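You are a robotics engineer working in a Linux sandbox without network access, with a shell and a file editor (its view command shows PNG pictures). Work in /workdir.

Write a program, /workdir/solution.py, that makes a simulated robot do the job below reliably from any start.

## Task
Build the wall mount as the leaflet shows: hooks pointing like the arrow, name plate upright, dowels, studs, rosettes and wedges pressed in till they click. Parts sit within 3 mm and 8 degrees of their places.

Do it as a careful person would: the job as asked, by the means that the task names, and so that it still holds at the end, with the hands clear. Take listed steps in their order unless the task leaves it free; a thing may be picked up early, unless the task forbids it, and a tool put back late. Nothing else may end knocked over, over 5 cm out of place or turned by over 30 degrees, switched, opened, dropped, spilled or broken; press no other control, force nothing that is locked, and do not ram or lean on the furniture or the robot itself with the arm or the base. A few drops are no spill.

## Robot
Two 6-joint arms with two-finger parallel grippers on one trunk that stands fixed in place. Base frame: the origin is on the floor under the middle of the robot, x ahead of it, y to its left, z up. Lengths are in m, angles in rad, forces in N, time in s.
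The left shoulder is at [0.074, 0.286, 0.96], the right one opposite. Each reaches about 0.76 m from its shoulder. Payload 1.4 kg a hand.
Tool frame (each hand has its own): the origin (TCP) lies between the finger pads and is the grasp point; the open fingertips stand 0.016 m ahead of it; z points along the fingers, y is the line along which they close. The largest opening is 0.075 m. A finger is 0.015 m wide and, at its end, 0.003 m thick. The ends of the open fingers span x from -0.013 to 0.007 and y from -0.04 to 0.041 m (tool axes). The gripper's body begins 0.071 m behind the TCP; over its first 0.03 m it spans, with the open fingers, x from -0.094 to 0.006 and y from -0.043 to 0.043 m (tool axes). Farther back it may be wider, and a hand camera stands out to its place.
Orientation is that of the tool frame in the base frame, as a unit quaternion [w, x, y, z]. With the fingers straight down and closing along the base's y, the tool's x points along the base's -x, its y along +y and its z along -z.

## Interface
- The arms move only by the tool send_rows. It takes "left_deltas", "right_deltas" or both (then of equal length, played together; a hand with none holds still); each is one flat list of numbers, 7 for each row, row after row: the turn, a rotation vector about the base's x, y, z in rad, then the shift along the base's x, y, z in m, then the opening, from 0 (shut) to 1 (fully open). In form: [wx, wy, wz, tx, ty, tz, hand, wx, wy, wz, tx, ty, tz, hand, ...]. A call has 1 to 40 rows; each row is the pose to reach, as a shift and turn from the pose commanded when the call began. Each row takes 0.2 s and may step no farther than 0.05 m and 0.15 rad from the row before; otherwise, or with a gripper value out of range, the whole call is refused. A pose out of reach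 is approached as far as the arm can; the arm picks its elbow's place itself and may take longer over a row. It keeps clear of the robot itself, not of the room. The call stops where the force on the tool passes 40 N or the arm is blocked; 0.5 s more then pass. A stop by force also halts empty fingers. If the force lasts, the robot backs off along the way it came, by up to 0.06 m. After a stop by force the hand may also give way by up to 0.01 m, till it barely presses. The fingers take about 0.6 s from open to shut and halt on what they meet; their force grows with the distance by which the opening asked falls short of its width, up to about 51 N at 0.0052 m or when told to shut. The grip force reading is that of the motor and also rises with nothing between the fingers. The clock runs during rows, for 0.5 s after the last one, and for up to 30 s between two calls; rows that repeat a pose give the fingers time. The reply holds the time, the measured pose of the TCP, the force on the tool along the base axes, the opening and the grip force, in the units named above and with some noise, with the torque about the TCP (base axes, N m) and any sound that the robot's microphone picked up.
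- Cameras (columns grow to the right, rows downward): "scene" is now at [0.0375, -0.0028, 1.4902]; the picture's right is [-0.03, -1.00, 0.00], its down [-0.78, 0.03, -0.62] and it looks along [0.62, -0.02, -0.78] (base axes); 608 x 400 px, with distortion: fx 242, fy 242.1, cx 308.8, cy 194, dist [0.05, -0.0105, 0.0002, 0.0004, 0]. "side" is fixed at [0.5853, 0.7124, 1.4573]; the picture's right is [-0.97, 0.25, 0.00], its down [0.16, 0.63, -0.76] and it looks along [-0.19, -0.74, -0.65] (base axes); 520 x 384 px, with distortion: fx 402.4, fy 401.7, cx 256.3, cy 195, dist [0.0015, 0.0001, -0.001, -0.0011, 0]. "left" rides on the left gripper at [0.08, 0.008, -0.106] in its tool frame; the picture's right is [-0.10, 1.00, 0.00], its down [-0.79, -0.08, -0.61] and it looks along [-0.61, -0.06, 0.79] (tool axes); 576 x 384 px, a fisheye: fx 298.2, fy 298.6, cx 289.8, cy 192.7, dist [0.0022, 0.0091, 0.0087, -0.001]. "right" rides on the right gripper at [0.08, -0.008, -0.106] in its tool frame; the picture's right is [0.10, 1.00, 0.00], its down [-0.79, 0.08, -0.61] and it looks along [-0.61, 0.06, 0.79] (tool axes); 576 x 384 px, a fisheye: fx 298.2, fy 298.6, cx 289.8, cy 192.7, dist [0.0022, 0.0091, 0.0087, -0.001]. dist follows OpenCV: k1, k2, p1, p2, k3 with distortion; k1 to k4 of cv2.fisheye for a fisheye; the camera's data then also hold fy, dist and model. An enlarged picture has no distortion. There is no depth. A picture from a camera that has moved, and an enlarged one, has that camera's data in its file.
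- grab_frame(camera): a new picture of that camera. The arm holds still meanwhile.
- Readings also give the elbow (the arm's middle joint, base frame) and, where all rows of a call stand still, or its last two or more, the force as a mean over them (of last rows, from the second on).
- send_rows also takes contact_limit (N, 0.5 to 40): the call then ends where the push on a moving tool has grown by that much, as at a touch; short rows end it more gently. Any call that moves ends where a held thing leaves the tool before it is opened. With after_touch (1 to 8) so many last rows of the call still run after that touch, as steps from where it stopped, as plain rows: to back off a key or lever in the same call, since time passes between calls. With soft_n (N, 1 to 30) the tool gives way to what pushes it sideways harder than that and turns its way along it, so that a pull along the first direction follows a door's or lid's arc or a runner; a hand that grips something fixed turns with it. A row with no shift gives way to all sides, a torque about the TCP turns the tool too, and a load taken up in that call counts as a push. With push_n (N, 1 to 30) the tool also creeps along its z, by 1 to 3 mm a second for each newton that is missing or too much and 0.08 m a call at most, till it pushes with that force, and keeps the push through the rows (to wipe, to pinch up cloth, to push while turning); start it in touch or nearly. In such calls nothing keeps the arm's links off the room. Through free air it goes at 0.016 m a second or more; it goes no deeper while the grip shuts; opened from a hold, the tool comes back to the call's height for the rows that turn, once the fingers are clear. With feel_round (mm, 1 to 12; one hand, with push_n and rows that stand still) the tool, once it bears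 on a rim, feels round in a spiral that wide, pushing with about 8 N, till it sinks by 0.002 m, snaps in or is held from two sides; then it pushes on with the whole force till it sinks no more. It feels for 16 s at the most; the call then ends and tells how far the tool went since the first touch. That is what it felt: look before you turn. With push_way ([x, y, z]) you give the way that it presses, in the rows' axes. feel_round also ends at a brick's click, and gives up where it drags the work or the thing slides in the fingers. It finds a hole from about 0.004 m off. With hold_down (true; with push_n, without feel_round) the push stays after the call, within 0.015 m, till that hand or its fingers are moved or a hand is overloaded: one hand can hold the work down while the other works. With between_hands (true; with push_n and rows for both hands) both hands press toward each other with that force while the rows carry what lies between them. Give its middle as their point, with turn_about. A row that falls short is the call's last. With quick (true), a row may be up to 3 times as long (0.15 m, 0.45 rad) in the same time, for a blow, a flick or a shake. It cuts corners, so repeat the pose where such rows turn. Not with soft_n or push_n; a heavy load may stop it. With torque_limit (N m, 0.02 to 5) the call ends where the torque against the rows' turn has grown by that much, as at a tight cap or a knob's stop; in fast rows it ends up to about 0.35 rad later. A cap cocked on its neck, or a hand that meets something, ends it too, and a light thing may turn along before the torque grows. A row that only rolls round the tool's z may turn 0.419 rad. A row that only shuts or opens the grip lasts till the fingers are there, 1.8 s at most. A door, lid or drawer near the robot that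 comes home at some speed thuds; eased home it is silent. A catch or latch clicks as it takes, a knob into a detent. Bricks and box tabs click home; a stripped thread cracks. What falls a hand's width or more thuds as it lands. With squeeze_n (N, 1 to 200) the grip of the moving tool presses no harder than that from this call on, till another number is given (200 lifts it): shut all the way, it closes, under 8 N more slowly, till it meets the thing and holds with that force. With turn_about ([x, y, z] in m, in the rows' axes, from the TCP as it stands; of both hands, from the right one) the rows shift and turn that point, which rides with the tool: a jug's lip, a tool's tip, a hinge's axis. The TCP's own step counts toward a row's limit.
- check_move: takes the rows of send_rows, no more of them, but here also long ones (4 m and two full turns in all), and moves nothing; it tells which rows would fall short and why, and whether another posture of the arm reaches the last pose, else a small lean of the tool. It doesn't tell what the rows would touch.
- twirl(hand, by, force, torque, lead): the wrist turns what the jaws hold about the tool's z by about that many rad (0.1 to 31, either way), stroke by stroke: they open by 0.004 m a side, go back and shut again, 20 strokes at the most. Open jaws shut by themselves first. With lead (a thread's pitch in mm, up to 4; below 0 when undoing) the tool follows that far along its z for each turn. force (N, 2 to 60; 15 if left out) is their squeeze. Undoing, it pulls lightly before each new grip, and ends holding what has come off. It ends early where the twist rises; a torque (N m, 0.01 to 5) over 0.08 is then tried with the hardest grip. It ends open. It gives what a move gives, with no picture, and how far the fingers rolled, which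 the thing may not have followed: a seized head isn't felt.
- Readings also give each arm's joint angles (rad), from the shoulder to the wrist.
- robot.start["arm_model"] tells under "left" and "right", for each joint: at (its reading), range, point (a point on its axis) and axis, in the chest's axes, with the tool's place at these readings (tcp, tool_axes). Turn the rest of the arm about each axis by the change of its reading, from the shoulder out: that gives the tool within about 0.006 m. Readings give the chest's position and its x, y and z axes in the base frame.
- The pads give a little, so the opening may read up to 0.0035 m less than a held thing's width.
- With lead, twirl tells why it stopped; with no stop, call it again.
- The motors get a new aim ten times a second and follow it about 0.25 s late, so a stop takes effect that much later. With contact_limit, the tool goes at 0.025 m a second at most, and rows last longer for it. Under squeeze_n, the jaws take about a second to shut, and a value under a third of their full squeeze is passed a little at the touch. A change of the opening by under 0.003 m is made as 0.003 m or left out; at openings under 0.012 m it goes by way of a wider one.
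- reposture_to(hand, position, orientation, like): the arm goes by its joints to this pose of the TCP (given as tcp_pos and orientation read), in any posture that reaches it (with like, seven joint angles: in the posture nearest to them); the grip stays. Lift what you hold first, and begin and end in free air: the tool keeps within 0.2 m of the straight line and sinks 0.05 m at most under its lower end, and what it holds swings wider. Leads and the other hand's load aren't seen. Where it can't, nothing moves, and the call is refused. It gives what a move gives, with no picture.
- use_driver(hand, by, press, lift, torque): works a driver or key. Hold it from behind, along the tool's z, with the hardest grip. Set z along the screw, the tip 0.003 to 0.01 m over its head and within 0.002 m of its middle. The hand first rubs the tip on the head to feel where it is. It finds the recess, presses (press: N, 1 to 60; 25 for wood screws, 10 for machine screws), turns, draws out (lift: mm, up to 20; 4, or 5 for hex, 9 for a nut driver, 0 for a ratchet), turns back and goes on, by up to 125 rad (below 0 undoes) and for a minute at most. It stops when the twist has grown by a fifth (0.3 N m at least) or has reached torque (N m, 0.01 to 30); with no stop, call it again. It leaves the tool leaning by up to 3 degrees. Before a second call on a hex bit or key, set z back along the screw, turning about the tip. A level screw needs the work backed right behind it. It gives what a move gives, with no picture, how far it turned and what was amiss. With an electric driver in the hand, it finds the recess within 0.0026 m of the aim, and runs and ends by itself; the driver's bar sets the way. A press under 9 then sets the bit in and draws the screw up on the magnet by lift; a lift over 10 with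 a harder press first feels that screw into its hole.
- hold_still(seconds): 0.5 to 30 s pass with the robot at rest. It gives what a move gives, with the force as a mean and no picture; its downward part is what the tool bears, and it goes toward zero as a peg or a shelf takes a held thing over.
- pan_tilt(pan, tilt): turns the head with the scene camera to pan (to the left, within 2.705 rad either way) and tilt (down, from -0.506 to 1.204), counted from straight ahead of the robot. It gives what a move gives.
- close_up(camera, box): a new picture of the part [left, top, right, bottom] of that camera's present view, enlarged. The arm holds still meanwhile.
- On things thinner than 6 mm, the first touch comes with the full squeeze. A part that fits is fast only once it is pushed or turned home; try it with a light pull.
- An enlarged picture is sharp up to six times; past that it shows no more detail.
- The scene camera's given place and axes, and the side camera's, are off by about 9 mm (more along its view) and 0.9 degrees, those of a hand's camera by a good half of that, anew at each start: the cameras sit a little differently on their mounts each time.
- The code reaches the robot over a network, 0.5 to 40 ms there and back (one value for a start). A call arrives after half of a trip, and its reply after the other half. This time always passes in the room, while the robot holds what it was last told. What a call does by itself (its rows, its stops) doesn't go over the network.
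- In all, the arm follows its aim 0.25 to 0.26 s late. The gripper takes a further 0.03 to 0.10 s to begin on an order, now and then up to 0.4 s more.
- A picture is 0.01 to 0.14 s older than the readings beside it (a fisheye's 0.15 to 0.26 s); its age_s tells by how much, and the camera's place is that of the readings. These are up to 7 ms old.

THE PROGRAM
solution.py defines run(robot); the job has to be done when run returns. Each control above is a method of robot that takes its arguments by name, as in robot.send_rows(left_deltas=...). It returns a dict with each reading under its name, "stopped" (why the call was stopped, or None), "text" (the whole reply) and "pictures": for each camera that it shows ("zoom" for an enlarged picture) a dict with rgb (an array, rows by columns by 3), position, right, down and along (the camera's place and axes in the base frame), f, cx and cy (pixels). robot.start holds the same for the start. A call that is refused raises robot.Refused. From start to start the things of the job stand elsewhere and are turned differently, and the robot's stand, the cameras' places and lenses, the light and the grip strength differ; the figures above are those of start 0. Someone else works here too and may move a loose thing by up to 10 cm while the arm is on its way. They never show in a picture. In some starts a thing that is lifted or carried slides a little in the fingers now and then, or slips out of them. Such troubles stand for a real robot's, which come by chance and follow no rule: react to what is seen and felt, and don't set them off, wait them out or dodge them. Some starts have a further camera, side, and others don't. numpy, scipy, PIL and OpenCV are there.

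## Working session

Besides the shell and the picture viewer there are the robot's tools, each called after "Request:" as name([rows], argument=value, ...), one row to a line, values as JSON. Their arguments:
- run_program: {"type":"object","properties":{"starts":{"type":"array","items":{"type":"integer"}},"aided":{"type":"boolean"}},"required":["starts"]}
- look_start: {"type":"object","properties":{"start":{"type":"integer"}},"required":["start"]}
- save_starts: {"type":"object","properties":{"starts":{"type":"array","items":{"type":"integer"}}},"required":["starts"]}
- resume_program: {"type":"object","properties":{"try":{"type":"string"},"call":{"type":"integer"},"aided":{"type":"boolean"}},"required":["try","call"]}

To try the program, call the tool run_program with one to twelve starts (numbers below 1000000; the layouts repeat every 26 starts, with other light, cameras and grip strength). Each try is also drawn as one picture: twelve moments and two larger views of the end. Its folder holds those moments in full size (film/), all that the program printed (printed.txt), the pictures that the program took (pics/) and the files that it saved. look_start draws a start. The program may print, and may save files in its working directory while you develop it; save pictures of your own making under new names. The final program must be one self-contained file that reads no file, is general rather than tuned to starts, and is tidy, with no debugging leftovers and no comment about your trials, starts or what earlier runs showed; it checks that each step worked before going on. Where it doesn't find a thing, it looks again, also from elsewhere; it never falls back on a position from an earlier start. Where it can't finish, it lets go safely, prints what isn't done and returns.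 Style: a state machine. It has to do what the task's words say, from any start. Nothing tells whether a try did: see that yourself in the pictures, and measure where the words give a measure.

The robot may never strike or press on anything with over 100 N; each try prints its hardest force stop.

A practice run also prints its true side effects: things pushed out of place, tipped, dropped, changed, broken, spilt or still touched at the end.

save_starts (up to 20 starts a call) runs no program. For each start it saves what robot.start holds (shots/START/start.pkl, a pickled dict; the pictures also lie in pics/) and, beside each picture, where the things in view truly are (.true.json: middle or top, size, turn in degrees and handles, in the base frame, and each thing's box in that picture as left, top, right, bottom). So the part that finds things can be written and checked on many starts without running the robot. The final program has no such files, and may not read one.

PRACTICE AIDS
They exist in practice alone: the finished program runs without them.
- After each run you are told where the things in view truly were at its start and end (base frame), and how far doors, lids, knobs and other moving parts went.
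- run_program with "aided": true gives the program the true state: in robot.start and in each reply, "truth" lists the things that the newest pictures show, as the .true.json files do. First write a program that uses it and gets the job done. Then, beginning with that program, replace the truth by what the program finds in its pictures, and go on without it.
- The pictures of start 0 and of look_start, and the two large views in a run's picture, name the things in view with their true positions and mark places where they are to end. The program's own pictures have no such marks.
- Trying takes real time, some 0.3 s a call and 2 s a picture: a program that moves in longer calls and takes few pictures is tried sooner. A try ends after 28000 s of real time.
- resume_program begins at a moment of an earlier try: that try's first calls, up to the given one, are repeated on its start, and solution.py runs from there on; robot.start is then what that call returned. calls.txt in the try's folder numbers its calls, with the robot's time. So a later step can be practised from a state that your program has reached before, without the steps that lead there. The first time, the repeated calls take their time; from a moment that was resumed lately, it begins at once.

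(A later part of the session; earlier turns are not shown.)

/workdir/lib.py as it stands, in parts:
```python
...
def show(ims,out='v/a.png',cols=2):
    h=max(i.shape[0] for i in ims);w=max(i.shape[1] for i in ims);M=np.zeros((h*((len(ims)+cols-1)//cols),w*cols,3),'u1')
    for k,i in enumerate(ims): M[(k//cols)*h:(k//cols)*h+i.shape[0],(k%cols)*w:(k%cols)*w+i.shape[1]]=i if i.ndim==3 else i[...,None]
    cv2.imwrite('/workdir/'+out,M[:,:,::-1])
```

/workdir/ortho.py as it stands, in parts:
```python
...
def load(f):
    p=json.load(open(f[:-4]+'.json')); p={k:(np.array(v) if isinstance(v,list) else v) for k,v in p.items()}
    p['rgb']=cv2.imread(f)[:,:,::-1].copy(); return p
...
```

```bash
cd /workdir && cat src/00_head.py src/10_poses.py src/20_shapes.py src/30_views.py
```

```text
"""Builds the wall mount of the leaflet with two arms."""
import itertools
from collections import namedtuple

import cv2
import numpy as np
from scipy.optimize import least_squares
from scipy.spatial import ConvexHull, cKDTree
from scipy.spatial.transform import Rotation

MM = 0.001
DEG = np.pi / 180
EX, EY, EZ = np.eye(3)
HANDS = ("left", "right")
# ---------------------------------------------------------------- poses

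def unit(v):
    v = np.asarray(v, float)
    return v / np.maximum(np.linalg.norm(v, axis=-1, keepdims=True), 1e-12)


def rotation(vector):
    return cv2.Rodrigues(np.asarray(vector, float))[0]


def rotation_vector(R):
    return Rotation.from_matrix(R[:3, :3]).as_rotvec()


def pose(position=(0, 0, 0), R=None):
    T = np.eye(4)
    T[:3, 3] = position
    if R is not None:
        T[:3, :3] = R
    return T


def flat_pose(x, y, z, yaw=0.0):
    return pose((x, y, z), rotation(EZ * yaw))


def inverse(T):
    return pose(-T[:3, :3].T @ T[:3, 3], T[:3, :3].T)


def apply(T, points):
    return np.asarray(points) @ T[:3, :3].T + T[:3, 3]


def shifted(T, by):
    return pose(T[:3, 3] + by, T[:3, :3])


def nudged(T, step, pivot=None):
    """T after a shift step[:3] and a turn step[3:] about the pivot (its own origin if left out)."""
    R = rotation(step[3:])
    pivot = T[:3, 3] if pivot is None else pivot
    return pose(pivot + R @ (T[:3, 3] - pivot) + step[:3], R @ T[:3, :3])


def difference(A, B):
    """The shift and turn that lead from pose B to pose A."""
    return np.r_[A[:3, 3] - B[:3, 3], rotation_vector(A[:3, :3] @ B[:3, :3].T)]


def between(A, B, share):
    return nudged(A, difference(B, A) * share)


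def tool_pose(position, yaw=0.0, tilt=0.0):
    """Fingers down with the camera on the robot's side, then leaning forward by tilt and turned by yaw."""
    return pose(position, rotation(EZ * yaw) @ rotation(-EY * tilt) @ np.diag([-1.0, 1, -1]))


def yaw_of(T):
    return np.arctan2(T[1, 0], T[0, 0])


def wrapped(angle):
    return (angle + np.pi) % (2 * np.pi) - np.pi
# ---------------------------------------------------------------- shapes

class Solid:
    """A convex piece, for lines of sight and for collisions."""

    def __init__(self, corners):
        hull = ConvexHull(corners)
        self.corners = np.asarray(corners)[hull.vertices]
        self.planes = np.unique(hull.equations.round(6), axis=0)
        self.centre = (self.corners.min(0) + self.corners.max(0)) / 2
        self.radius = np.linalg.norm(self.corners - self.centre, axis=1).max()

    def hides(self, eye, points, grow):
        """Which of the points lie behind this piece, seen from the eye."""
        rays = points - eye
        share = np.clip(rays @ (self.centre - eye) / (rays * rays).sum(1), 0, 1)
        near = np.linalg.norm(eye + share[:, None] * rays - self.centre, axis=1) < self.radius + 2 * max(grow, 0)
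        hidden = np.zeros(len(points), bool)
        if near.any():
            outside = self.planes[:, :3] @ eye + self.planes[:, 3] - grow
            rate = rays[near] @ self.planes[:, :3].T
            cut = -outside / np.where(np.abs(rate) < 1e-12, 1e-12, rate)
            enter = np.where(rate < 0, cut, 0).max(1, initial=0)
            leave = np.where(rate >= 0, cut, 1).min(1, initial=1)
            hidden[near] = enter < leave
        return hidden


class Shape:
    """A rigid thing: convex pieces, sample points on its edges, and rings of its turned surfaces.

    An edge sample holds its place, its direction, the normals of the two faces that meet there,
    whether it shows only as a contour, and whether the first face is known to be the brighter.
    """

    def __init__(self, spacing):
        self.spacing = spacing
        self.solids = []
        self.edges = np.zeros((0, 14))
        self.rings = np.zeros((0, 4))

    def add_edge(self, a, b, first, second, smooth=False, bright=0):
        count = max(1, round(np.linalg.norm(b - a) / self.spacing + 0.01))
        points = a + (np.arange(count)[:, None] + 0.5) / count * (b - a)
        rest = np.r_[unit(b - a), first, second, smooth, bright]
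        self.edges = np.vstack([self.edges, np.c_[points, np.tile(rest, (count, 1))]])

    def add_circle(self, centre, radius, first, second, bright=0, T=np.eye(4)):
        """A circular edge; the faces' normals are given as (radial, axial)."""
        count = max(12, round(2 * np.pi * radius / self.spacing))
        angle = np.arange(count) * 2 * np.pi / count
        radial = np.c_[np.cos(angle), np.sin(angle), np.zeros(count)]
        ways = [np.cross(EZ, radial), radial * first[0] + EZ * first[1], radial * second[0] + EZ * second[1]]
        self.edges = np.vstack([self.edges, np.column_stack(
            [apply(T, centre + radial * radius), *[w @ T[:3, :3].T for w in ways],
             np.zeros(count), np.full(count, bright)])])

    def add_hole(self, x, y, z, diameter):
        self.add_circle(np.array([x, y, z]), diameter / 2, (0, 1), (-1, 0), bright=1)

    def add_rim(self, corners, z, bright=1):
        """The border of a recess or a mark in a top face; corners run anticlockwise."""
        corners = np.c_[corners, np.full(len(corners), z)]
        for a, b in zip(corners, np.roll(corners, -1, 0)):
            self.add_edge(a, b, EZ, np.cross(EZ, unit(b - a)), bright=bright)

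    def add_prism(self, corners, low, high, T=np.eye(4), pieces=None, top_only=False, bright=0):
        """An anticlockwise polygon raised from low to high; pieces lists its convex parts' corners."""
        corners = np.asarray(corners, float)
        top, foot = (apply(T, np.c_[corners, np.full(len(corners), z)]) for z in (high, low))
        up = T[:3, 2]
        sides = np.cross(unit(np.roll(top, -1, 0) - top), up)
        for i, side in enumerate(sides):
            j = (i + 1) % len(corners)
            self.add_edge(top[i], top[j], up, side, bright=bright)
            if not top_only:
                self.add_edge(foot[i], foot[j], -up, side)
                self.add_edge(foot[j], top[j], side, sides[j], smooth=side @ sides[j] > 0.8)
        for piece in pieces or [range(len(corners))]:
            self.solids.append(Solid(np.vstack([top[list(piece)], foot[list(piece)]])))

    def add_turned(self, profile):
        """A convex turned piece about z; the profile is (radius, z) from the foot up."""
        profile = np.asarray(profile, float)
        steps = np.diff(profile, axis=0)
        normals = np.vstack([(0, -1), unit(np.c_[steps[:, 1], -steps[:, 0]]), (0, 1)])
        for (radius, z), below, above in zip(profile, normals, normals[1:]):
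            if below @ above < 0.9:
                self.add_circle(EZ * z, radius, above, below)
        for start, step, normal in zip(profile, steps, normals[1:]):
            count = max(1, round(np.linalg.norm(step) / self.spacing))
            places = start + (np.arange(count)[:, None] + 0.5) / count * step
            self.rings = np.vstack([self.rings, np.c_[places, np.tile(normal, (count, 1))]])
        angle = np.arange(16) * np.pi / 8
        self.solids.append(Solid([(r * np.cos(a), r * np.sin(a), z) for r, z in profile for a in angle]))

    def hides(self, eye, points, grow):
        hidden = np.zeros(len(points), bool)
        for solid in self.solids:
            hidden |= solid.hides(eye, points, grow)
        return hidden

    def seen_from(self, eye):
        """The edges and contours that face the eye: places, outward directions, contour flags, brightness hints."""
        points, along, first, second = (self.edges[:, k:k + 3] for k in (0, 3, 6, 9))
        rays = unit(eye - points)
        a, b = (first * rays).sum(1), (second * rays).sum(1)
        contour = a * b < 0
        shown = contour | ((self.edges[:, 12] == 0) & (a > 0) & (b > 0))
        out = unit(np.cross(along, rays))
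        away = np.where((contour & (self.edges[:, 13] == 0))[:, None], first + second, second - first * 1e-3)
        away = np.where(self.edges[:, 13:] != 0, second - (second * rays).sum(1, keepdims=True) * rays, away)
        out *= np.where((out * away).sum(1) < 0, -1, 1)[:, None]
        found = [np.c_[points, out, contour, self.edges[:, 13]][shown]]
        radius, z, radial, axial = self.rings.T
        cosine = (radial * radius + axial * (z - eye[2])) / (radial * np.hypot(eye[0], eye[1]) + 1e-12)
        has = np.abs(cosine) < 1
        for side in (-1, 1):
            angle = np.arctan2(eye[1], eye[0]) + side * np.arccos(cosine[has])
            way = np.c_[np.cos(angle), np.sin(angle), np.zeros(len(angle))]
            found.append(np.c_[way * radius[has, None] + EZ * z[has, None],
                               way * radial[has, None] + EZ * axial[has, None],
                               np.ones(len(angle)), np.zeros(len(angle))])
        found = np.vstack(found)
        return found[~self.hides(eye, found[:, :3], -0.15 * MM)]


def rectangle(x, y, length, width):
    return np.array([(-1, -1), (1, -1), (1, 1), (-1, 1)]) * (length / 2, width / 2) + (x, y)
# ---------------------------------------------------------------- pictures

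Outline = namedtuple("Outline", "points out contour bright")


class View:
    """A picture with its lens; self.pose is the camera's pose in whichever frame the caller works in."""

    def __init__(self, picture):
        self.rgb = picture["rgb"]
        self.size = np.array(self.rgb.shape[1::-1])
        self.focal = np.array([picture["f"], picture.get("fy", picture["f"])])
        self.middle = np.array([picture["cx"], picture["cy"]]) - 0.5
        self.fisheye = picture.get("model") == "fisheye"
        self.bend = np.asarray(picture.get("dist", np.zeros(5)), float)
        axes = np.column_stack([picture[k] for k in ("right", "down", "along")])
        self.told = pose(picture["position"], Rotation.from_matrix(axes).as_matrix())
        self.pose = self.told.copy()
        self.blurs = {}

    @property
    def eye(self):
        return self.pose[:3, 3]

    def project(self, points, camera=None):
        camera = self.pose if camera is None else camera
        v = (np.asarray(points) - camera[:3, 3]) @ camera[:3, :3]
        k = self.bend
        if self.fisheye:
            off = np.maximum(np.hypot(v[..., 0], v[..., 1]), 1e-12)
            angle = np.minimum(np.arctan2(off, v[..., 2]), 1.5)
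            s = angle * angle
            flat = v[..., :2] * (angle * (1 + s * (k[0] + s * (k[1] + s * (k[2] + s * k[3])))) / off)[..., None]
        else:
            flat = v[..., :2] / np.maximum(v[..., 2:], 1e-4)
            if k.any():
                s = np.minimum((flat * flat).sum(-1, keepdims=True), 3)
                flat = flat * (1 + s * (k[0] + s * k[1]))
        return flat * self.focal + self.middle

    def holds(self, pixels, border=3):
        return ((pixels > border) & (pixels < self.size - 1 - border)).all(-1)

    def blurred(self, sigma):
        """The picture in linear light, smoothed."""
        if sigma not in self.blurs:
            self.blurs[sigma] = cv2.GaussianBlur((self.rgb.astype(np.float32) / 255) ** 2.2, (0, 0), sigma)
        return self.blurs[sigma]


def sample(image, pixels):
    """The image at the given pixel places, interpolated."""
    flat = np.asarray(pixels, np.float32).reshape(-1, 2)
    padded = np.vstack([flat, np.zeros((-len(flat) % 256 + 256, 2), np.float32)]).reshape(-1, 256, 2)
    values = cv2.remap(image, padded, None, cv2.INTER_LINEAR, borderMode=cv2.BORDER_REPLICATE)
    return values.reshape((-1,) + image.shape[2:])[:len(flat)].reshape(np.shape(pixels)[:-1] + image.shape[2:])


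def outline(view, shape, T, others=(), grow=0.5 * MM):
    """The edges of a shape at pose T that the view shows past the other (shape, pose) pairs."""
    seen = shape.seen_from(apply(inverse(T), view.eye))
    points, out = apply(T, seen[:, :3]), seen[:, 3:6] @ T[:3, :3].T
    keep = view.holds(view.project(points))
    for other, place in others:
        back = inverse(place)
        keep[keep] = ~other.hides(apply(back, view.eye), apply(back, points[keep]), grow)
    return Outline(points[keep], out[keep], seen[keep, 6] > 0, seen[keep, 7])


class EdgeMatch:
    """For each point of an outline, the steps in the picture that lie across it within some pixels."""

    def __init__(self, view, line, reach):
        self.view, self.line = view, line
        self.pixels = view.project(line.points)
        rays = unit(line.points - view.eye)
        along = unit(view.project(line.points + np.cross(rays, line.out) * 1e-4) - self.pixels)
        across = np.c_[-along[:, 1], along[:, 0]]
        outward = view.project(line.points + line.out * 1e-4) - self.pixels
        self.across = across * np.where((across * outward).sum(1) < 0, -1, 1)[:, None]
        stride = max(1, round(reach / 8))
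        count = int(np.ceil(reach / stride)) + 2
        offsets = np.arange(-count, count + 1) * stride
        places = (self.pixels[:, None, None] + self.across[:, None, None] * offsets[:, None, None]
                  + along[:, None, None] * np.array([-1.0, 0, 1])[:, None] * stride)
        colours = sample(view.blurred(0.6 * stride), places).mean(2)
        slope = colours[:, 2:] - colours[:, :-2]
        size = np.linalg.norm(slope, axis=2)
        before, here, after = size[:, :-2], size[:, 1:-1], size[:, 2:]
        peak = (here > before) & (here >= after)
        peak &= line.bright[:, None] * slope[:, 1:-1, :2].sum(2) <= 0
        self.places = offsets[2:-2] + stride * np.where(
            peak, 0.5 * (before - after) / np.minimum(before - 2 * here + after, -1e-6), 0)
        contrast = here / (np.linalg.norm(colours[:, 2:-2], axis=2) + 0.02)
        self.strength = np.where(peak, contrast ** 2 / (contrast ** 2 + 0.15 ** 2), 0)

    def offsets(self, pixels):
        return ((pixels - self.pixels) * self.across).sum(1)

    def nearest(self, offsets, spread):
        """The best step for each point that now lies at these offsets, and how much it counts."""
        weight = self.strength / (1 + ((self.places - offsets[:, None]) / spread) ** 2) ** 2
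        rows, best = np.arange(len(weight)), weight.argmax(1)
        return self.places[rows, best], weight[rows, best]


def fit_edges(matches, locate, prior, spreads, start=None):
    """Finds the parameters for which locate(match, parameters) puts the outlines on their steps.

    prior holds the parameters' standard deviations. Returns them, their information and each point's support.
    """
    x = np.zeros(len(prior)) if start is None else start.copy()
    base = [m.offsets(locate(m, x)) for m in matches]
    slopes = np.vstack([np.column_stack([(m.offsets(locate(m, x + step)) - b) / 1e-5
                                         for step in np.eye(len(x)) * 1e-5]) for m, b in zip(matches, base)])
    for spread in spreads:
        offsets = [m.offsets(locate(m, x)) for m in matches]
        aims, weights = map(np.concatenate, zip(*[m.nearest(o, spread) for m, o in zip(matches, offsets)]))
        information = slopes.T @ (slopes * weights[:, None]) / spread ** 2
        pull = slopes.T @ (weights * (aims - np.concatenate(offsets))) / spread ** 2
        x = x + np.linalg.solve(information + np.diag(prior ** -2.0), pull - x / prior ** 2)
    return x, information, weights


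def locate_camera(views, shape, others=(), reaches=(8, 3), shift=0.02, turn=0.1):
    """Corrects the common pose of some views by a shape that stands at the origin."""
    start = views[0].pose
    prior = np.repeat([shift, turn], 3)
    x = np.zeros(6)
    for reach in reaches:
        matches = [EdgeMatch(v, outline(v, shape, np.eye(4), others, 1.5 * MM), reach) for v in views]
        x, information, weights = fit_edges(
            matches, lambda m, step: m.view.project(m.line.points, nudged(start, step)), prior,
            np.geomspace(reach * 0.8, max(0.9, reach / 4), 6), x)
        for view in views:
            view.pose = nudged(start, x)
    return information, weights


def search(score, spread, rounds=8, count=150):
    """The parameters with the best score, by drawing samples and narrowing in on the best of them."""
    random = np.random.default_rng(0)
    mean, covariance = np.zeros(len(spread)), np.diag(spread ** 2)
    for _ in range(rounds):
        tries = random.multivariate_normal(mean, covariance, count, method="cholesky")
        scores = np.array([score(x) - 0.01 * ((x / spread) ** 2).sum() for x in tries])
        best = tries[np.argsort(-scores)[:count // 8]]
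        mean, covariance = best.mean(0), 0.7 * np.cov(best.T) + 0.15 * covariance
    return mean, score(mean)
```

```bash
cd /workdir && cat kin.py lib.py exp/base.py exp/mk.sh exp/ba.py exp/fing.py exp/armfit2.py exp/e2.py build.py py truth.py
```

```text
import numpy as np
from scipy.spatial.transform import Rotation as Rot
np.set_printoptions(precision=4,suppress=True,linewidth=200)
LO=np.array([-2.583,-1.536,0.035,-1.536,0.035,-2.059]);HI=np.array([3.019,2.059,3.054,1.536,3.107,2.059])
Q0=np.array([0,0,np.pi/2,np.pi/2,np.pi/2,0])
def geo(h):
    s=1 if h=='left' else -1
    ax=np.array([[0,0,-s],[0,1,0],[0,1,0],[0,1,0],[s,0,0],[0,0,s]],float)
    pt=np.array([[.06,.3*s,.96],[.08,.3*s,.96],[.08,.3*s,1.224],[.325,.3*s,1.284],[.325,.3*s,1.21],[.325,.3*s,1.21]])
    T=np.diag([-1.,1,-1,1]);T[:3,3]=[.281,.3*s,1.0437]
    return ax,pt,T
def fk(h,q):
    ax,pt,T=geo(h);M=np.eye(4)
    for i in range(6):
        R=Rot.from_rotvec(ax[i]*(q[i]-Q0[i])).as_matrix();A=np.eye(4);A[:3,:3]=R;A[:3,3]=pt[i]-R@pt[i];M=M@A
    return M@T
def ik(h,T):
    s=1 if h=='left' else -1
    x,z,p=T[:3,0],T[:3,2],T[:3,3]
    w=p-0.1663*z-0.044*x-[.06,.3*s,.96]
    a=np.arctan2(w[1],w[0]);er=np.array([np.cos(a),np.sin(a),0]);et=np.array([-np.sin(a),np.cos(a),0])
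    zr,zt,zv=z@er,z@et,z[2]
    ph=np.arctan2(zr,-zv)   # forward pitch
    r=np.hypot(w[0],w[1])-0.02-0.074*np.sin(ph);v=w[2]+0.074*np.cos(ph)
    L1,L2=0.264,np.hypot(.245,.06);D=np.hypot(r,v)
    c=(D*D-L1*L1-L2*L2)/(2*L1*L2)
    if abs(c)>1: return None,L1+L2-D
    b=np.arccos(c);e1=np.arctan2(v,r)+np.arctan2(L2*np.sin(b),L1+L2*np.cos(b))
    q2=np.pi/2-e1;q3=b+np.arctan2(.06,.245)
    q4=np.pi/2-ph-q2-(q3-np.pi/2)
    q5=np.pi/2+s*np.arcsin(zt)
    e5=np.cos(ph)*er+np.sin(ph)*np.array([0,0,1.])
    q6=-s*np.arctan2(x@np.cross(z,-e5),x@-e5)
    return np.array([-s*a,q2,q3,q4,q5,q6]),L1+L2-D
def pose(p,yaw,tilt):
    T=np.eye(4);T[:3,:3]=Rot.from_euler('ZY',[yaw,-tilt]).as_matrix()@np.diag([-1.,1,-1]);T[:3,3]=p;return T
if __name__=='__main__':
    for h in('left','right'):
        q=np.array([.3,.5,1.2,.6,1.2,.7]);print(ik(h,fk(h,q)))
    print('max radius from J1 axis; rows tilt (+ = camera down), cols yaw rel. to the radial')
    Y=range(0,181,15);print('    ',*['%5d'%y for y in Y])
    for t in range(-50,61,10):
        row=[]
        for y in Y:
            best=0
            for r in np.arange(.3,.8,.004):
                q,m=ik('left',pose([.06+r,.3,.795],np.radians(y),np.radians(t)))
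                if q is not None and m>0.004 and (q>LO+.03).all() and (q<HI-.03).all(): best=r
            row.append(best)
        print('%4d'%t,*['%.3f'%b for b in row])
import glob as _g
for _f in sorted(_g.glob('/workdir/src/*.py')): exec(compile(open(_f).read(),_f,'exec'))
import pickle,json,glob,time,sys
np.set_printoptions(precision=4,suppress=True,linewidth=200)
def loadpic(f):
    p=json.load(open(f[:-4]+'.json')); p={k:(np.array(v) if isinstance(v,list) else v) for k,v in p.items()}
    p['rgb']=cv2.imread(f)[:,:,::-1].copy(); return p
def overlay(view,items,scale=2,others=(),gamma=0.8):
    im=cv2.resize((255*(view.rgb/255.)**gamma).astype('u1'),None,fx=scale,fy=scale,interpolation=cv2.INTER_CUBIC)
    for k,(s,T) in enumerate(items):
        o=outline(view,s,T,[x for j,x in enumerate(items) if j!=k]+list(others))
        for u in view.project(o.points):
            cv2.circle(im,(int((u[0]+.5)*scale*16-8),int((u[1]+.5)*scale*16-8)),12,(255,0,0) if k==0 else (0,255,0),-1,cv2.LINE_AA,4)
    return im
def show(ims,out='v/a.png',cols=2):
    h=max(i.shape[0] for i in ims);w=max(i.shape[1] for i in ims);M=np.zeros((h*((len(ims)+cols-1)//cols),w*cols,3),'u1')
    for k,i in enumerate(ims): M[(k//cols)*h:(k//cols)*h+i.shape[0],(k%cols)*w:(k%cols)*w+i.shape[1]]=i if i.ndim==3 else i[...,None]
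    cv2.imwrite('/workdir/'+out,M[:,:,::-1])
import pickle, time, os
def quat(R):
    q=Rot.from_matrix(R).as_quat();return [float(q[3]),*map(float,q[:3])]
def read(r,h):
    T=np.eye(4);q=r[h+'_orientation'];T[:3,:3]=Rot.from_quat([*q[1:],q[0]]).as_matrix();T[:3,3]=r[h+'_tcp_pos'];return T
def joints(r,h): return np.array(r[h+'_joint angles'])[[0,1,3,4,5,6]]
class B:
    def __init__(s,robot):
        s.robot=robot;s.r=robot.start;s.cmd={h:read(s.r,h) for h in('left','right')};s.open={'left':1.,'right':1.};s.log=[]
    def go(s,h,T,op=None,step=0.03,turn=0.12,hold=0,**kw):
        if op is not None: s.open[h]=op
        C=s.cmd[h];d=T[:3,3]-C[:3,3];w=Rot.from_matrix(T[:3,:3]@C[:3,:3].T).as_rotvec()
        n=int(max(1,np.ceil(np.linalg.norm(d)/step),np.ceil(np.linalg.norm(w)/turn)))
        rows=[]
        for k in list(range(1,n+1))+[n]*hold: rows+=[*map(float,w*k/n),*map(float,d*k/n),float(s.open[h])]
        s.r=s.robot.send_rows(**{h+'_deltas':rows},**kw);s.cmd[h]=T.copy();return s.r
    def rep(s,h,T):
        s.r=s.robot.reposture_to(hand=h,position=[float(v) for v in T[:3,3]],orientation=quat(T[:3,:3]));s.cmd[h]=T.copy();return s.r
    def err(s,h):
        T=read(s.r,h);C=s.cmd[h]
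        return np.r_[(T[:3,3]-C[:3,3])*1000,np.degrees(Rot.from_matrix(T[:3,:3]@C[:3,:3].T).as_rotvec())].round(2)
    def pic(s,cam,box=None,tag=''):
        if box is None: r=s.robot.grab_frame(camera=cam);p=r['pictures'][cam]
        else: r=s.robot.close_up(camera=cam,box=[int(v) for v in box]);p=r['pictures']['zoom']
        s.log.append(dict(tag=tag,cam=cam,zoom=box is not None,pic=p,r={k:v for k,v in s.r.items() if k!='pictures'},cmd={h:T.copy() for h,T in s.cmd.items()}));return p
    def save(s): pickle.dump(s.log,open('log.pkl','wb'))
def proj(p,X):
    v=np.array(X)-p['position']; z=v@p['along']
    return np.array([p['cx']+p['f']*(v@p['right'])/z,p['cy']+p['f']*(v@p['down'])/z])
#!/bin/bash
cd /workdir; (sed '/^if __name__/,$d' kin.py; cat exp/base.py $1) > solution.py
from lib import *
P0=dict(bh=.02,bx=.095,by=.15,bt=.19,dx=.079,dy=.075,dd=.013,ry=.135,rd=.013,sy=.031,sd=.007,a0=.053,a1=.0845,aw=.021,
 m0=-.2,m1=.12,my=.42,fh=.012,fx0=.0136,fx1=-.115,fy0=.377,fy1=.312,fl=.042,fw=.038,il=.026,iw=.021,
 rhx=-.158,rhy=.154,rhs=.036,rhh=.012,rhd=.0135,shx=-.158,shy=.09,shs=.024,shh=.018,shd=.0075,
 kx=-.04,kl=.242,kw=.032,ky=-.312,kh=.014,kd=.0135,kp=.07,wy=-.378,wl=.242,ww=.032,wh=.016,
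 cx=.102,cl=.08,cw=.01,ch=.01,tx=-.02,ty=.245,tl=.186,tw=.04,th=.014,tdx=.079,tdd=.014,tsx=.043,tsl=.032,tsw=.021)
def mk(P):
    g=type('P',(),P);s=Shape(.004)
    s.add_prism([(-g.bx,-g.by),(0,-g.bt),(g.bx,-g.by),(g.bx,g.by),(0,g.bt),(-g.bx,g.by)],0,g.bh,top_only=True,bright=1)
    s.add_rim([(g.a0,-g.aw),(g.a1,0),(g.a0,g.aw)],g.bh)
    s.add_prism(rectangle((g.m0+g.m1)/2,0,g.m1-g.m0,2*g.my),-.011,0,top_only=True)
    def block(x,y,l,w,h): s.add_prism(rectangle(x,y,l,w),0,h,top_only=True,bright=1)
    for a in(-1,1):
        for b in(-1,1): s.add_hole(a*g.dx,b*g.dy,g.bh,g.dd)
        s.add_hole(0,a*g.ry,g.bh,g.rd);s.add_hole(0,a*g.sy,g.bh,g.sd)
        block(g.rhx,a*g.rhy,g.rhs,g.rhs,g.rhh);s.add_hole(g.rhx,a*g.rhy,g.rhh,g.rhd)
        block(g.shx,a*g.shy,g.shs,g.shs,g.shh);s.add_hole(g.shx,a*g.shy,g.shh,g.shd)
        block(a*g.cx,0,g.cw,g.cl,g.ch)
        s.add_prism(rectangle(g.tx,a*g.ty,g.tl,g.tw),0,g.th,top_only=True)
        for b in(-1,1):
            s.add_hole(g.tx+b*g.tdx,a*g.ty,g.th,g.tdd);s.add_rim(rectangle(g.tx+b*g.tsx,a*g.ty,g.tsl,g.tsw),g.th,0)
    for x in(g.fx0,g.fx1):
        for y in(g.fy0,g.fy1): block(x,y,g.fl,g.fw,g.fh);s.add_rim(rectangle(x,y,g.il,g.iw),g.fh)
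    block(g.kx,g.ky,g.kl,g.kw,g.kh);block(g.kx,g.wy,g.wl,g.ww,g.wh)
    for k in range(4): s.add_hole(g.kx+(k-1.5)*g.kp,g.ky,g.kh,g.kd)
    return s
def grip(gap):
    s=Shape(1)
    for a in(-1,1):
        s.solids.append(Solid([(x,a*(gap/2+y),z) for x,z,t in[(.007,.016,.003),(-.008,.016,.003),(.008,-.06,.024),(-.07,-.05,.024),(.007,-.07,.024)] for y in(0,t)]))
    s.solids.append(Solid([(x,y,z) for x in(-.094,.008) for y in(-.064,.064) for z in(-.058,-.1)]))
    return s
def readp(r,h):
    q=r[h+'_orientation'];return pose(r[h+'_tcp_pos'],Rotation.from_quat([*q[1:],q[0]]).as_matrix())
def coarse(v,S,others,sig=(.012,.05),n=6):
    rng=np.random.default_rng(0)
    X=np.stack(np.meshgrid(np.arange(-.195,.12,.008),np.arange(-.415,.42,.008)),-1).reshape(-1,2);X=np.c_[X,np.full(len(X),.0005)]
    lab=np.where(S.hides(v.eye,X,0),1.,-1.);X[lab>0]+=0
    k=v.holds(v.project(X),15)&(np.abs(np.abs(X[:,1])-.245)>.025)
    for o,T in others: k&=~o.hides(apply(inverse(T),v.eye),apply(inverse(T),X),.006)
    X=X[k];lab=lab[k];lab=np.where(lab>0,1/(lab>0).sum(),-1/(lab<0).sum())
    im=v.blurred(1.5)**(1/2.2)*255;F=np.tanh(((im[...,0]-im[...,2])/(im[...,0]+im[...,2]+20)+.12)*8);F=cv2.GaussianBlur(F,(0,0),2)
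    s=np.repeat(sig,3);mu=np.zeros(6);sd=s.copy();C=np.diag(sd**2)
    for it in range(n):
        c=rng.multivariate_normal(mu,C,150);sc=np.array([sample(F,v.project(X,nudged(v.pose,x)))@lab-.01*((x/s)**2).sum() for x in c])
        e=c[np.argsort(-sc)[:20]];C=.7*np.cov(e.T)+.3*C*.5;mu=e.mean(0)
    v.pose=nudged(v.pose,mu);return sc.max()
if __name__=='__main__':
  S=mk(P0);out=[];ims=[]
  for run,c in(('006_start11',(.538,-.052)),('006_start19',(.538,-.002))):
    B=inverse(pose((*c,.751)))
    for i,l in enumerate(pickle.load(open(f'runs/{run}/log.pkl','rb'))):
        if l['tag'] not in('cal','small'): continue
        v=View(l['pic']);v.pose=B@v.told;h=l['cam'];G=grip(l['r'][h+'_finger_gap']);ct=inverse(v.told)@readp(l['r'],h)
        t=time.time();sc=coarse(v,S,[(G,v.pose@ct)],n=8)
        I,w=locate_camera([v],S,[(G,v.pose@ct)],(8,4,3))
        d=difference(v.pose,B@v.told)
        if i%4==0: print(i,h,round(sc,2),len(w),w.mean().round(2),(d[:3]*1000).round(1),(d[3:]/DEG).round(2),round(time.time()-t,2))
        out.append(dict(run=run,i=i,l=l,pose=v.pose,q=w.mean(),ct=ct,B=B))
        if i in(10,50) and len(ims)<2: ims.append(overlay(v,[(S,np.eye(4))],1.6,[(G,v.pose@ct)]))
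  pickle.dump(out,open('/tmp/cal.pkl','wb'));show(ims)
from ba import *
F0=dict(tx=.0055,tz=.016,x1=.0065,t1=.0028,kx=.007,kz=-.014,kt=.005,bx=.007,bt=.0145,i0=-.011,i1=-.045)
def lines(F,gap):
    g=type('F',(),F);P=[];O=[]
    for s in(-1,1):
        def seg(a,b,n,out):
            a,b=np.array(a),np.array(b);p=a+(np.arange(n)[:,None]+.5)/n*(b-a);p[:,1]=s*(p[:,1]+gap/2);P.append(p);O.append(np.tile(np.array(out)*(1,s,1),(n,1)))
        seg((g.x1,g.t1,.012),(g.kx,g.kt,g.kz),16,(0,1,0));seg((g.kx,g.kt,g.kz),(g.bx,g.bt,-.04),20,(0,1,0))
        seg((g.tx,.0008,g.tz),(g.tx,.0022,g.tz),8,(0,0,1))
        if gap>.06: seg((g.i0,0,.01),(g.i1,0,-.03),12,(0,-1,0))
    return np.vstack(P),np.vstack(O)
def line(v,F,gap):
    P,O=lines(F,gap);k=v.holds(v.project(P));return Outline(P[k],O[k],np.ones(k.sum(),bool),-np.ones(k.sum())),k
G=[]
def mkv(p,r,h):
    v=View(p);v.pose=inverse(readp(r,h))@v.told;v.gap=r[h+'_finger_gap'];return v
for s in range(20):
    d=pickle.load(open(f'shots/{s}/start.pkl','rb'))
    for h in HANDS: G.append([mkv(d['pictures'][h],d,h)]);G[-1][0].gap=.075
for run in('006_start11','006_start19'):
    L=pickle.load(open(f'runs/{run}/log.pkl','rb'))
    for h in HANDS:
        u=[mkv(l['pic'],l['r'],h) for l in L if l['cam']==h and l['tag']=='cal'][5:8]+[mkv(l['pic'],l['r'],h) for l in L if l['cam']==h and l['tag']=='fing']
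        for v in u:
            if v.gap>.07: v.gap=.075
        G.append(u[:5])
F=dict(F0);keys=list(F);N=[]
for h,g in enumerate(G):
    nom=G[h%2][0].pose.copy() if h<2 else N[h%2];N.append(nom);v=g[0];P,O=lines(F,v.gap);im=np.log(v.blurred(1.5).sum(2)+.01)
    x,sc=search(lambda x:np.tanh(sample(im,v.project(P+O*.002,nudged(nom,x)))-sample(im,v.project(P-O*.002,nudged(nom,x)))).mean(),np.repeat([.005,.005],3))
    for v in g: v.x=x

pr=np.repeat([.005,.006],3)
for reach in(5,5,4,4,3,3,2,2,2,2):
    H=np.zeros((len(keys),)*2);b=np.zeros(len(keys));Q=[]
    for g,nom in zip(G,N):
        for v in g: v.pose=nudged(nom,g[0].x)
        ms=[EdgeMatch(v,line(v,F,v.gap)[0],reach*(1 if v.fisheye else 2)) for v in g];ks=[line(v,F,v.gap)[1] for v in g]
        x,I,w=fit_edges(ms,lambda m,x:m.view.project(m.line.points,nudged(nom,x)),pr,np.geomspace(reach,.6,6),g[0].x);g[0].x=x;Q.append(w.mean())
        if w.mean()<.4: continue
        J=[];R=[];W=[]
        for m,k in zip(ms,ks):
            v=m.view;C=nudged(nom,x);o=m.offsets(v.project(m.line.points,C));a,w=m.nearest(o,max(.7,reach/3))
            J.append(np.stack([(m.offsets(v.project(m.line.points,nudged(nom,x+e*1e-6)))-o)/1e-6 for e in np.eye(6)]+[(m.offsets(v.project(lines({**F,q:F[q]+1e-6},v.gap)[0][k],C))-o)/1e-6 for q in keys],1));R.append(a-o);W.append(w*4)
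        J=np.vstack(J);R=np.concatenate(R);W=np.concatenate(W);A=J.T@(J*W[:,None]);c=J.T@(W*R);A[:6,:6]+=np.diag(pr**-2);c[:6]-=x/pr**2
        K=np.linalg.solve(A[:6,:6],A[:6,6:]);H+=A[6:,6:]-A[6:,:6]@K;b+=c[6:]-K.T@c[:6]
    dx=np.linalg.solve(H+np.eye(len(keys))*3e5,b)
    for q,d in zip(keys,dx):F[q]+=d
    print(np.mean(Q),np.sort(Q)[:4],np.array(Q[-4:]))
print({k:round(float(v)*1000,2) for k,v in F.items()})
X=np.array([g[0].x for g in G]);print(X.mean(0)*1000,X.std(0)*1000);print(X[-4:]*1000)
ims=[]
for v in (G[-4][3],G[-4][4],G[-4][0]):
    im=(255*(v.rgb/255.)**.6).astype('u1')
    for u in v.project(lines(F,v.gap)[0]): cv2.circle(im,tuple(u.round().astype(int)),1,(255,0,0),-1)
    ims.append(im)
show(ims,cols=3)
from ba import *
import kin
D=pickle.load(open('/tmp/cal2.pkl','rb'))
def chain(h,q):
    ax,pt,T=kin.geo(h);M=np.eye(4);A=[];P=[]
    for i in range(6):
        A.append(M[:3,:3]@ax[i]);P.append(apply(M,pt[i]));R=rotation(ax[i]*(q[i]-kin.Q0[i]));M=M@pose(pt[i]-R@pt[i],R)
    return np.array(A),np.array(P),M@T
for run in('006_start11','006_start19'):
  for h in('left','right'):
    E=[d for d in D if d['run']==run and d['l']['cam']==h and d['q']>.6 and d['n']>450]
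    for d in E:
        q=np.array(d['l']['r'][h+'_joint angles'])[[0,1,3,4,5,6]];A,P,T=chain(h,q);d['A'],d['P'],d['T'],d['qq']=A,P,T,q
        com=[((P[1]+P[2])/2,1.3,1),((P[2]+P[3])/2,1.0,2),(P[3],.5,3),(P[4],.4,4),(apply(T,[-.044,0,-.1]),.7,5)]
        d['tau']=np.array([sum(np.cross(c-P[i],-EZ*9.8*m)@A[i] for c,m,k in com if k>=i) for i in range(6)])
    for mode in('mount','joints','flex','flex-nomountrot'):
        def res(x,full=False):
            R=[]
            for d in E:
                dq=x[:6]+x[6:12]*d['tau'];M=np.eye(4)
                for i in range(6): Ri=rotation(d['A'][i]*dq[i]);M=M@pose(d['P'][i]-Ri@d['P'][i],Ri)
                C=M@d['told']@nudged(np.eye(4),x[12:18])
                C=d['B']@pose(x[18:21])@C
                e=difference(d['pose']@d['ct'],C@d['ct']);R.append(e)
            R=np.array(R)
            if full: return R
            pr=np.r_[[.05 if mode!='mount' else 1e-6]*6,[.01 if 'flex' in mode else 1e-7]*6,[.005]*3,[.01 if mode!='mount' else .1]*3,[.005]*3]
            if mode=='flex-nomountrot': pr[12:18]=1e-6
            return np.r_[(R/np.repeat([.0005,.003],3)).ravel(),x/pr]
        x=least_squares(res,np.zeros(21),x_scale=.001).x;R=res(x,True)
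        print(run,h,mode,len(E),(R[:,:3].std(0)*1000).round(2),(R[:,3:].std(0)/DEG).round(2))
        if mode=='flex':
            print('    dq',(x[:6]/DEG).round(2),'c',(x[6:12]/DEG).round(3),'mount',(x[12:15]*1000).round(1),(x[15:18]/DEG).round(2),(x[18:]*1000).round(1))
            if h=='left':print((R[-16:,:3]*1000).round(1).T)
print(np.abs(difference(d['T'],readp(d['l']['r'],h))))
def run(robot):
    b=B(robot);rng=np.random.default_rng(1)
    t={x['name']:x for x in robot.start['truth']} if isinstance(robot.start.get('truth'),list) else None
    b.go('right',pose([.22,-.5,1.02],0,0));b.go('left',pose([.22,.5,1.02],0,0))
    p=b.pic('scene',tag='scene')
    for y0,y1 in((0.42,0.12),(0.15,-0.25),(-0.2,-0.5)):
        c=np.array([proj(p,[x,y,0.75]) for x in(0.3,0.68) for y in (y0,y1)]);b.pic('scene',[*c.min(0),*c.max(0)],'sz')
    for h,s in(('left',1),('right',-1)):
        P=[]
        while len(P)<22:
            p=rng.uniform([.36,-.2,.87],[.55,.38,.97]);p[1]=p[1]*s-.05
            az=np.arctan2(p[1]-.3*s,p[0]-.06);yaw=az+rng.uniform(-1.7,1.7);tilt=rng.uniform(-.3,.7)
            T=pose(p,yaw,tilt);q,m=ik(h,T)
            if q is None or m<.005 or (q<LO+.1).any() or (q>HI-.1).any(): continue
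            if (T@[.087,0,-.115,1])[2]<.87 or (T@[.087,0,-.115,1])[0]>.55: continue
            P.append((q[5],T))
        P.sort(key=lambda a:a[0])
        b.go(h,pose([.35,.3*s,.97],0,0))
        for _,T in P:
            U=b.cmd[h].copy();U[2,3]=max(U[2,3],.93);
            b.go(h,T,hold=1);b.pic(h,tag='cal');print(h,b.err(h),b.r['stopped'])
        T=pose([.52,-.05+.075*s,.84],-.4*s,.45);U=T.copy();U[2,3]=.93;b.go(h,U);b.go(h,T)
        for d in([0,0,0],[1,0,0],[1,0,0],[1,0,0],[-1,0,0],[-1,0,0],[-1,0,0],[0,2,0],[0,1,0],[0,-1,0],[0,-1,0],[0,-1,0],[0,0,-10],[0,0,-1],[0,0,1],[0,0,10]):
            T=T.copy();T[:3,3]+=np.array(d)/1000;b.go(h,T,hold=1);b.pic(h,tag='small');print(h,d,b.err(h))
        for op in(1,0.5,0):
            b.go(h,T,op=op,hold=3);b.pic(h,[190,115,390,248],'fing')
        b.go(h,U,op=1)
        b.go(h,pose([.3,.3*s,1.0],0,0));b.go(h,pose([.22,.5*s,1.02],0,0))
    b.save()
import glob,sys
def text(): return '\n\n'.join(open(f).read().rstrip('\n')+'\n' for f in sorted(glob.glob('/workdir/src/*.py')))
if __name__=='__main__':
    t=text()
    for f in sys.argv[1:]: t+='\n\n'+open(f).read()
    open('/workdir/solution.py','w').write(t)
#!/bin/bash
cd /workdir; OMP_NUM_THREADS=1 OPENBLAS_NUM_THREADS=1 PYTHONPATH=/workdir:/workdir/exp:$PYTHONPATH exec python3 "$@"
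import json,glob
def things(s):
    T={}
    for f in glob.glob(f'shots/{s}/pics/*.true.json'):
        for t in json.load(open(f))['things']:
            T[(t['name'],tuple(t['centre']))]=t
    return [T[k] for k in sorted(T)]
if __name__=='__main__':
  for s in range(20):
    T=things(s)
    print('--',s,len(T))
    for t in T:
        if t['name']=='red wedge' and t['tilt']==0 and abs(t['centre'][2]-0.769)<0.002 and 0: continue
        print('  ',t['name'][-7:],t['centre'],t['yaw'],t['tilt'],t['foot_top_z'] , t['size'] if s<2 else '',{k:v for k,v in t.items() if k not in('name','centre','yaw','tilt','foot_top_z','size','box')} or '') if s<4 else None
```

View /workdir/start0/pics/000_scene.png

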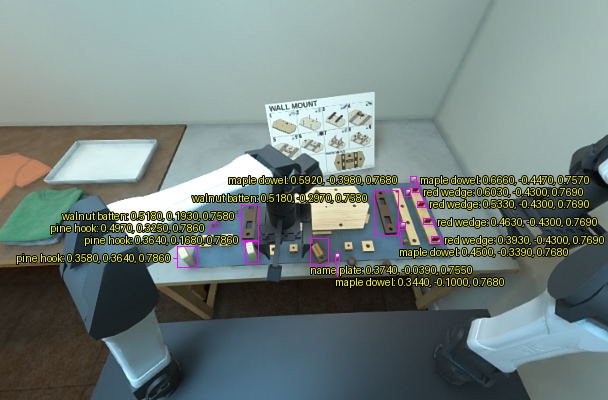

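```bash
cd /workdir && ls runs runs/002_start0/pics runs/003_start*/pics | head -80; ls v; cat mont.py ortho.py; cat runs/002_start0/solution.py
```

```text
runs:
002_start0
003_start1
003_start10
003_start2
003_start3
003_start4
003_start5
003_start6
003_start7
003_start8
003_start9
004_start0
004_start11
004_start12
004_start13
004_start14
004_start15
004_start16
004_start17
004_start18
004_start19
005_start11
006_start11
006_start19

runs/002_start0/pics:
000_left.json
000_left.png
000_right.json
000_right.png
000_scene.json
000_scene.png
000_side.json
000_side.png
002_scene.json
002_scene.png
003_zoom.json
003_zoom.png
004_zoom.json
004_zoom.png
005_zoom.json
005_zoom.png
006_zoom.json
006_zoom.png
007_zoom.json
007_zoom.png
008_zoom.json
008_zoom.png
009_zoom.json
009_zoom.png
010_zoom.json
010_zoom.png
011_zoom.json
011_zoom.png
012_zoom.json
012_zoom.png
013_zoom.json
013_zoom.png

runs/003_start1/pics:
000_left.json
000_left.png
000_right.json
000_right.png
000_scene.json
000_scene.png
000_side.json
000_side.png
002_scene.json
002_scene.png
003_zoom.json
003_zoom.png
004_zoom.json
004_zoom.png
005_zoom.json
005_zoom.png

runs/003_start10/pics:
000_left.json
a.png
b.png
o0.png
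o12.png
o18.png
o6.png
import sys
from PIL import Image, ImageDraw
def mont(files,out,cols=2,scale=1.0,crop=None,labels=True):
    ims=[Image.open(f).convert('RGB') for f in files]
    if crop: ims=[i.crop(crop) for i in ims]
    ims=[i.resize((int(i.width*scale),int(i.height*scale)),Image.LANCZOS) for i in ims]
    w=max(i.width for i in ims);h=max(i.height for i in ims)
    rows=(len(ims)+cols-1)//cols
    M=Image.new('RGB',(w*cols,h*rows))
    for k,i in enumerate(ims):
        if labels: ImageDraw.Draw(i).text((3,3),files[k][-40:],fill=(255,255,0))
        M.paste(i,((k%cols)*w,(k//cols)*h))
    M.save(out)
if __name__=='__main__':
    mont(sys.argv[4:],sys.argv[1],int(sys.argv[2]),float(sys.argv[3]))
import json,glob,cv2,numpy as np
def load(f):
    p=json.load(open(f[:-4]+'.json')); p={k:(np.array(v) if isinstance(v,list) else v) for k,v in p.items()}
    p['rgb']=cv2.imread(f)[:,:,::-1].copy(); return p
def ortho(ps,res=0.0008,x=(0.2,0.76),y=(-0.58,0.6),z=0.755):
    X,Y=np.meshgrid(np.arange(x[1],x[0],-res),np.arange(y[1],y[0],-res),indexing='ij')
    P=np.stack([X,Y,np.full_like(X,z)],-1); out=np.zeros(X.shape+(3,),np.uint8)
    for p in ps:
        v=P-p['position']; d=v@p['along']
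        u=(p['cx']+p['f']*(v@p['right'])/d).astype('f4'); w=(p['cy']+p['f']*(v@p['down'])/d).astype('f4')
        im=cv2.remap(p['rgb'],u,w,cv2.INTER_CUBIC); m=(u>0)&(w>0)&(u<p['rgb'].shape[1]-1)&(w<p['rgb'].shape[0]-1)
        out[m]=im[m]
    return out
if __name__=='__main__':
    ims=[]
    for s in range(20):
        d=sorted(glob.glob(f'runs/00[34]_start{s}'))[-1]
        ps=[load(f) for f in sorted(glob.glob(d+'/pics/*zoom.png'))]
        o=ortho([ps[0],ps[2],ps[1]],res=0.0012); cv2.putText(o,str(s),(10,30),0,1,(255,255,0),2); ims.append(o)
    for k in range(0,20,6):
        g=ims[k:k+6]
        while len(g)<6 and len(g)%2: g.append(g[0]*0)
        cv2.imwrite(f'v/o{k}.png',np.vstack([np.hstack(g[i:i+2]) for i in range(0,len(g),2)])[:,:,::-1])
import numpy as np
def run(robot):
    s=robot.start
    r=robot.send_rows(left_deltas=sum([[0,0,0,-0.004*k,0.04*k,0.003*k,1] for k in range(1,12)],[]))
    print(r['text'])
    print(r.keys(), r['pictures'].keys())
    r=robot.grab_frame(camera='scene')
    for box in ([255,85,385,180],[262,100,325,140],[315,95,380,135],[262,125,325,165],[315,120,380,175],[170,175,320,275],[300,170,450,270],[280,180,380,246]):
        r=robot.close_up(camera='scene',box=box)
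        print(r['text'],{k:(v.shape if hasattr(v,'shape') and v.ndim>1 else v) for k,v in r['pictures']['zoom'].items()})
    for box in ([170,280,350,384],[130,110,290,210],[140,150,310,280]):
        r=robot.close_up(camera='side',box=box)
```

```bash
cd /workdir && P=runs/002_start0/pics; python3 mont.py v/a.png 2 1.2 $P/003_zoom.png $P/007_zoom.png $P/008_zoom.png $P/009_zoom.png && python3 -c "
from PIL import Image
print(Image.open('v/a.png').size)"
```

```text
(1458, 952)
```

View /workdir/v/a.png

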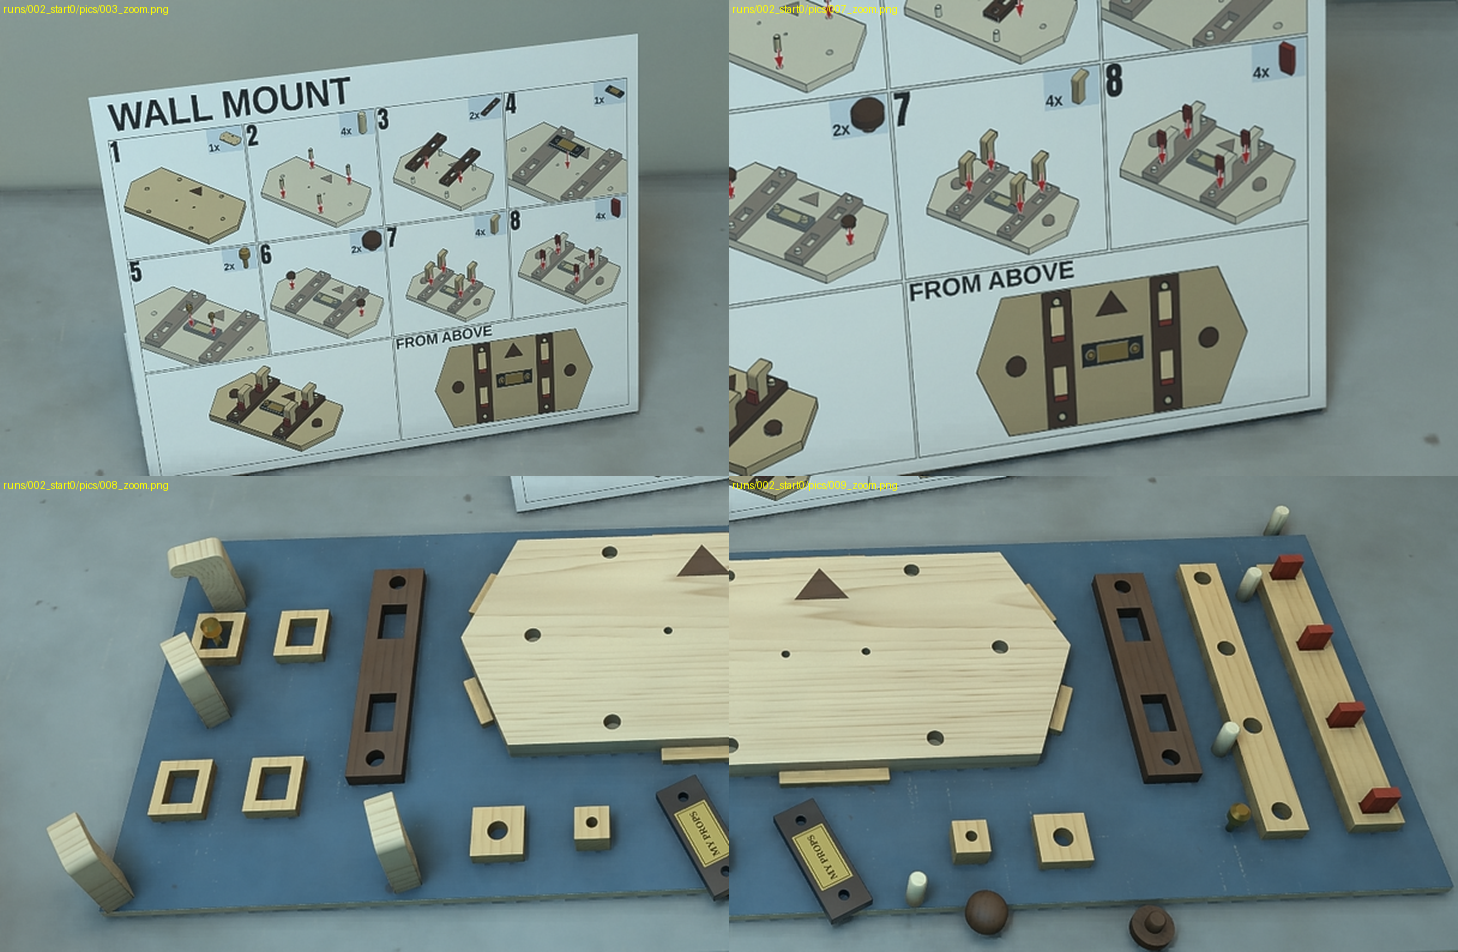

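```bash
cd /workdir && cat > /tmp/a.py <<'E'
from lib import *
L=pickle.load(open('runs/006_start11/log.pkl','rb'))
u=[l for l in L if l['cam']=='left' and l['tag']=='fing']
c=[l for l in L if l['cam']=='left' and l['tag']=='cal'][6]
ims=[(255*(l['pic']['rgb']/255.)**.6).astype('u1') for l in [c]+u]
show(ims,cols=2)
E
./py /tmp/a.py && echo ok
```

```text
ok
```

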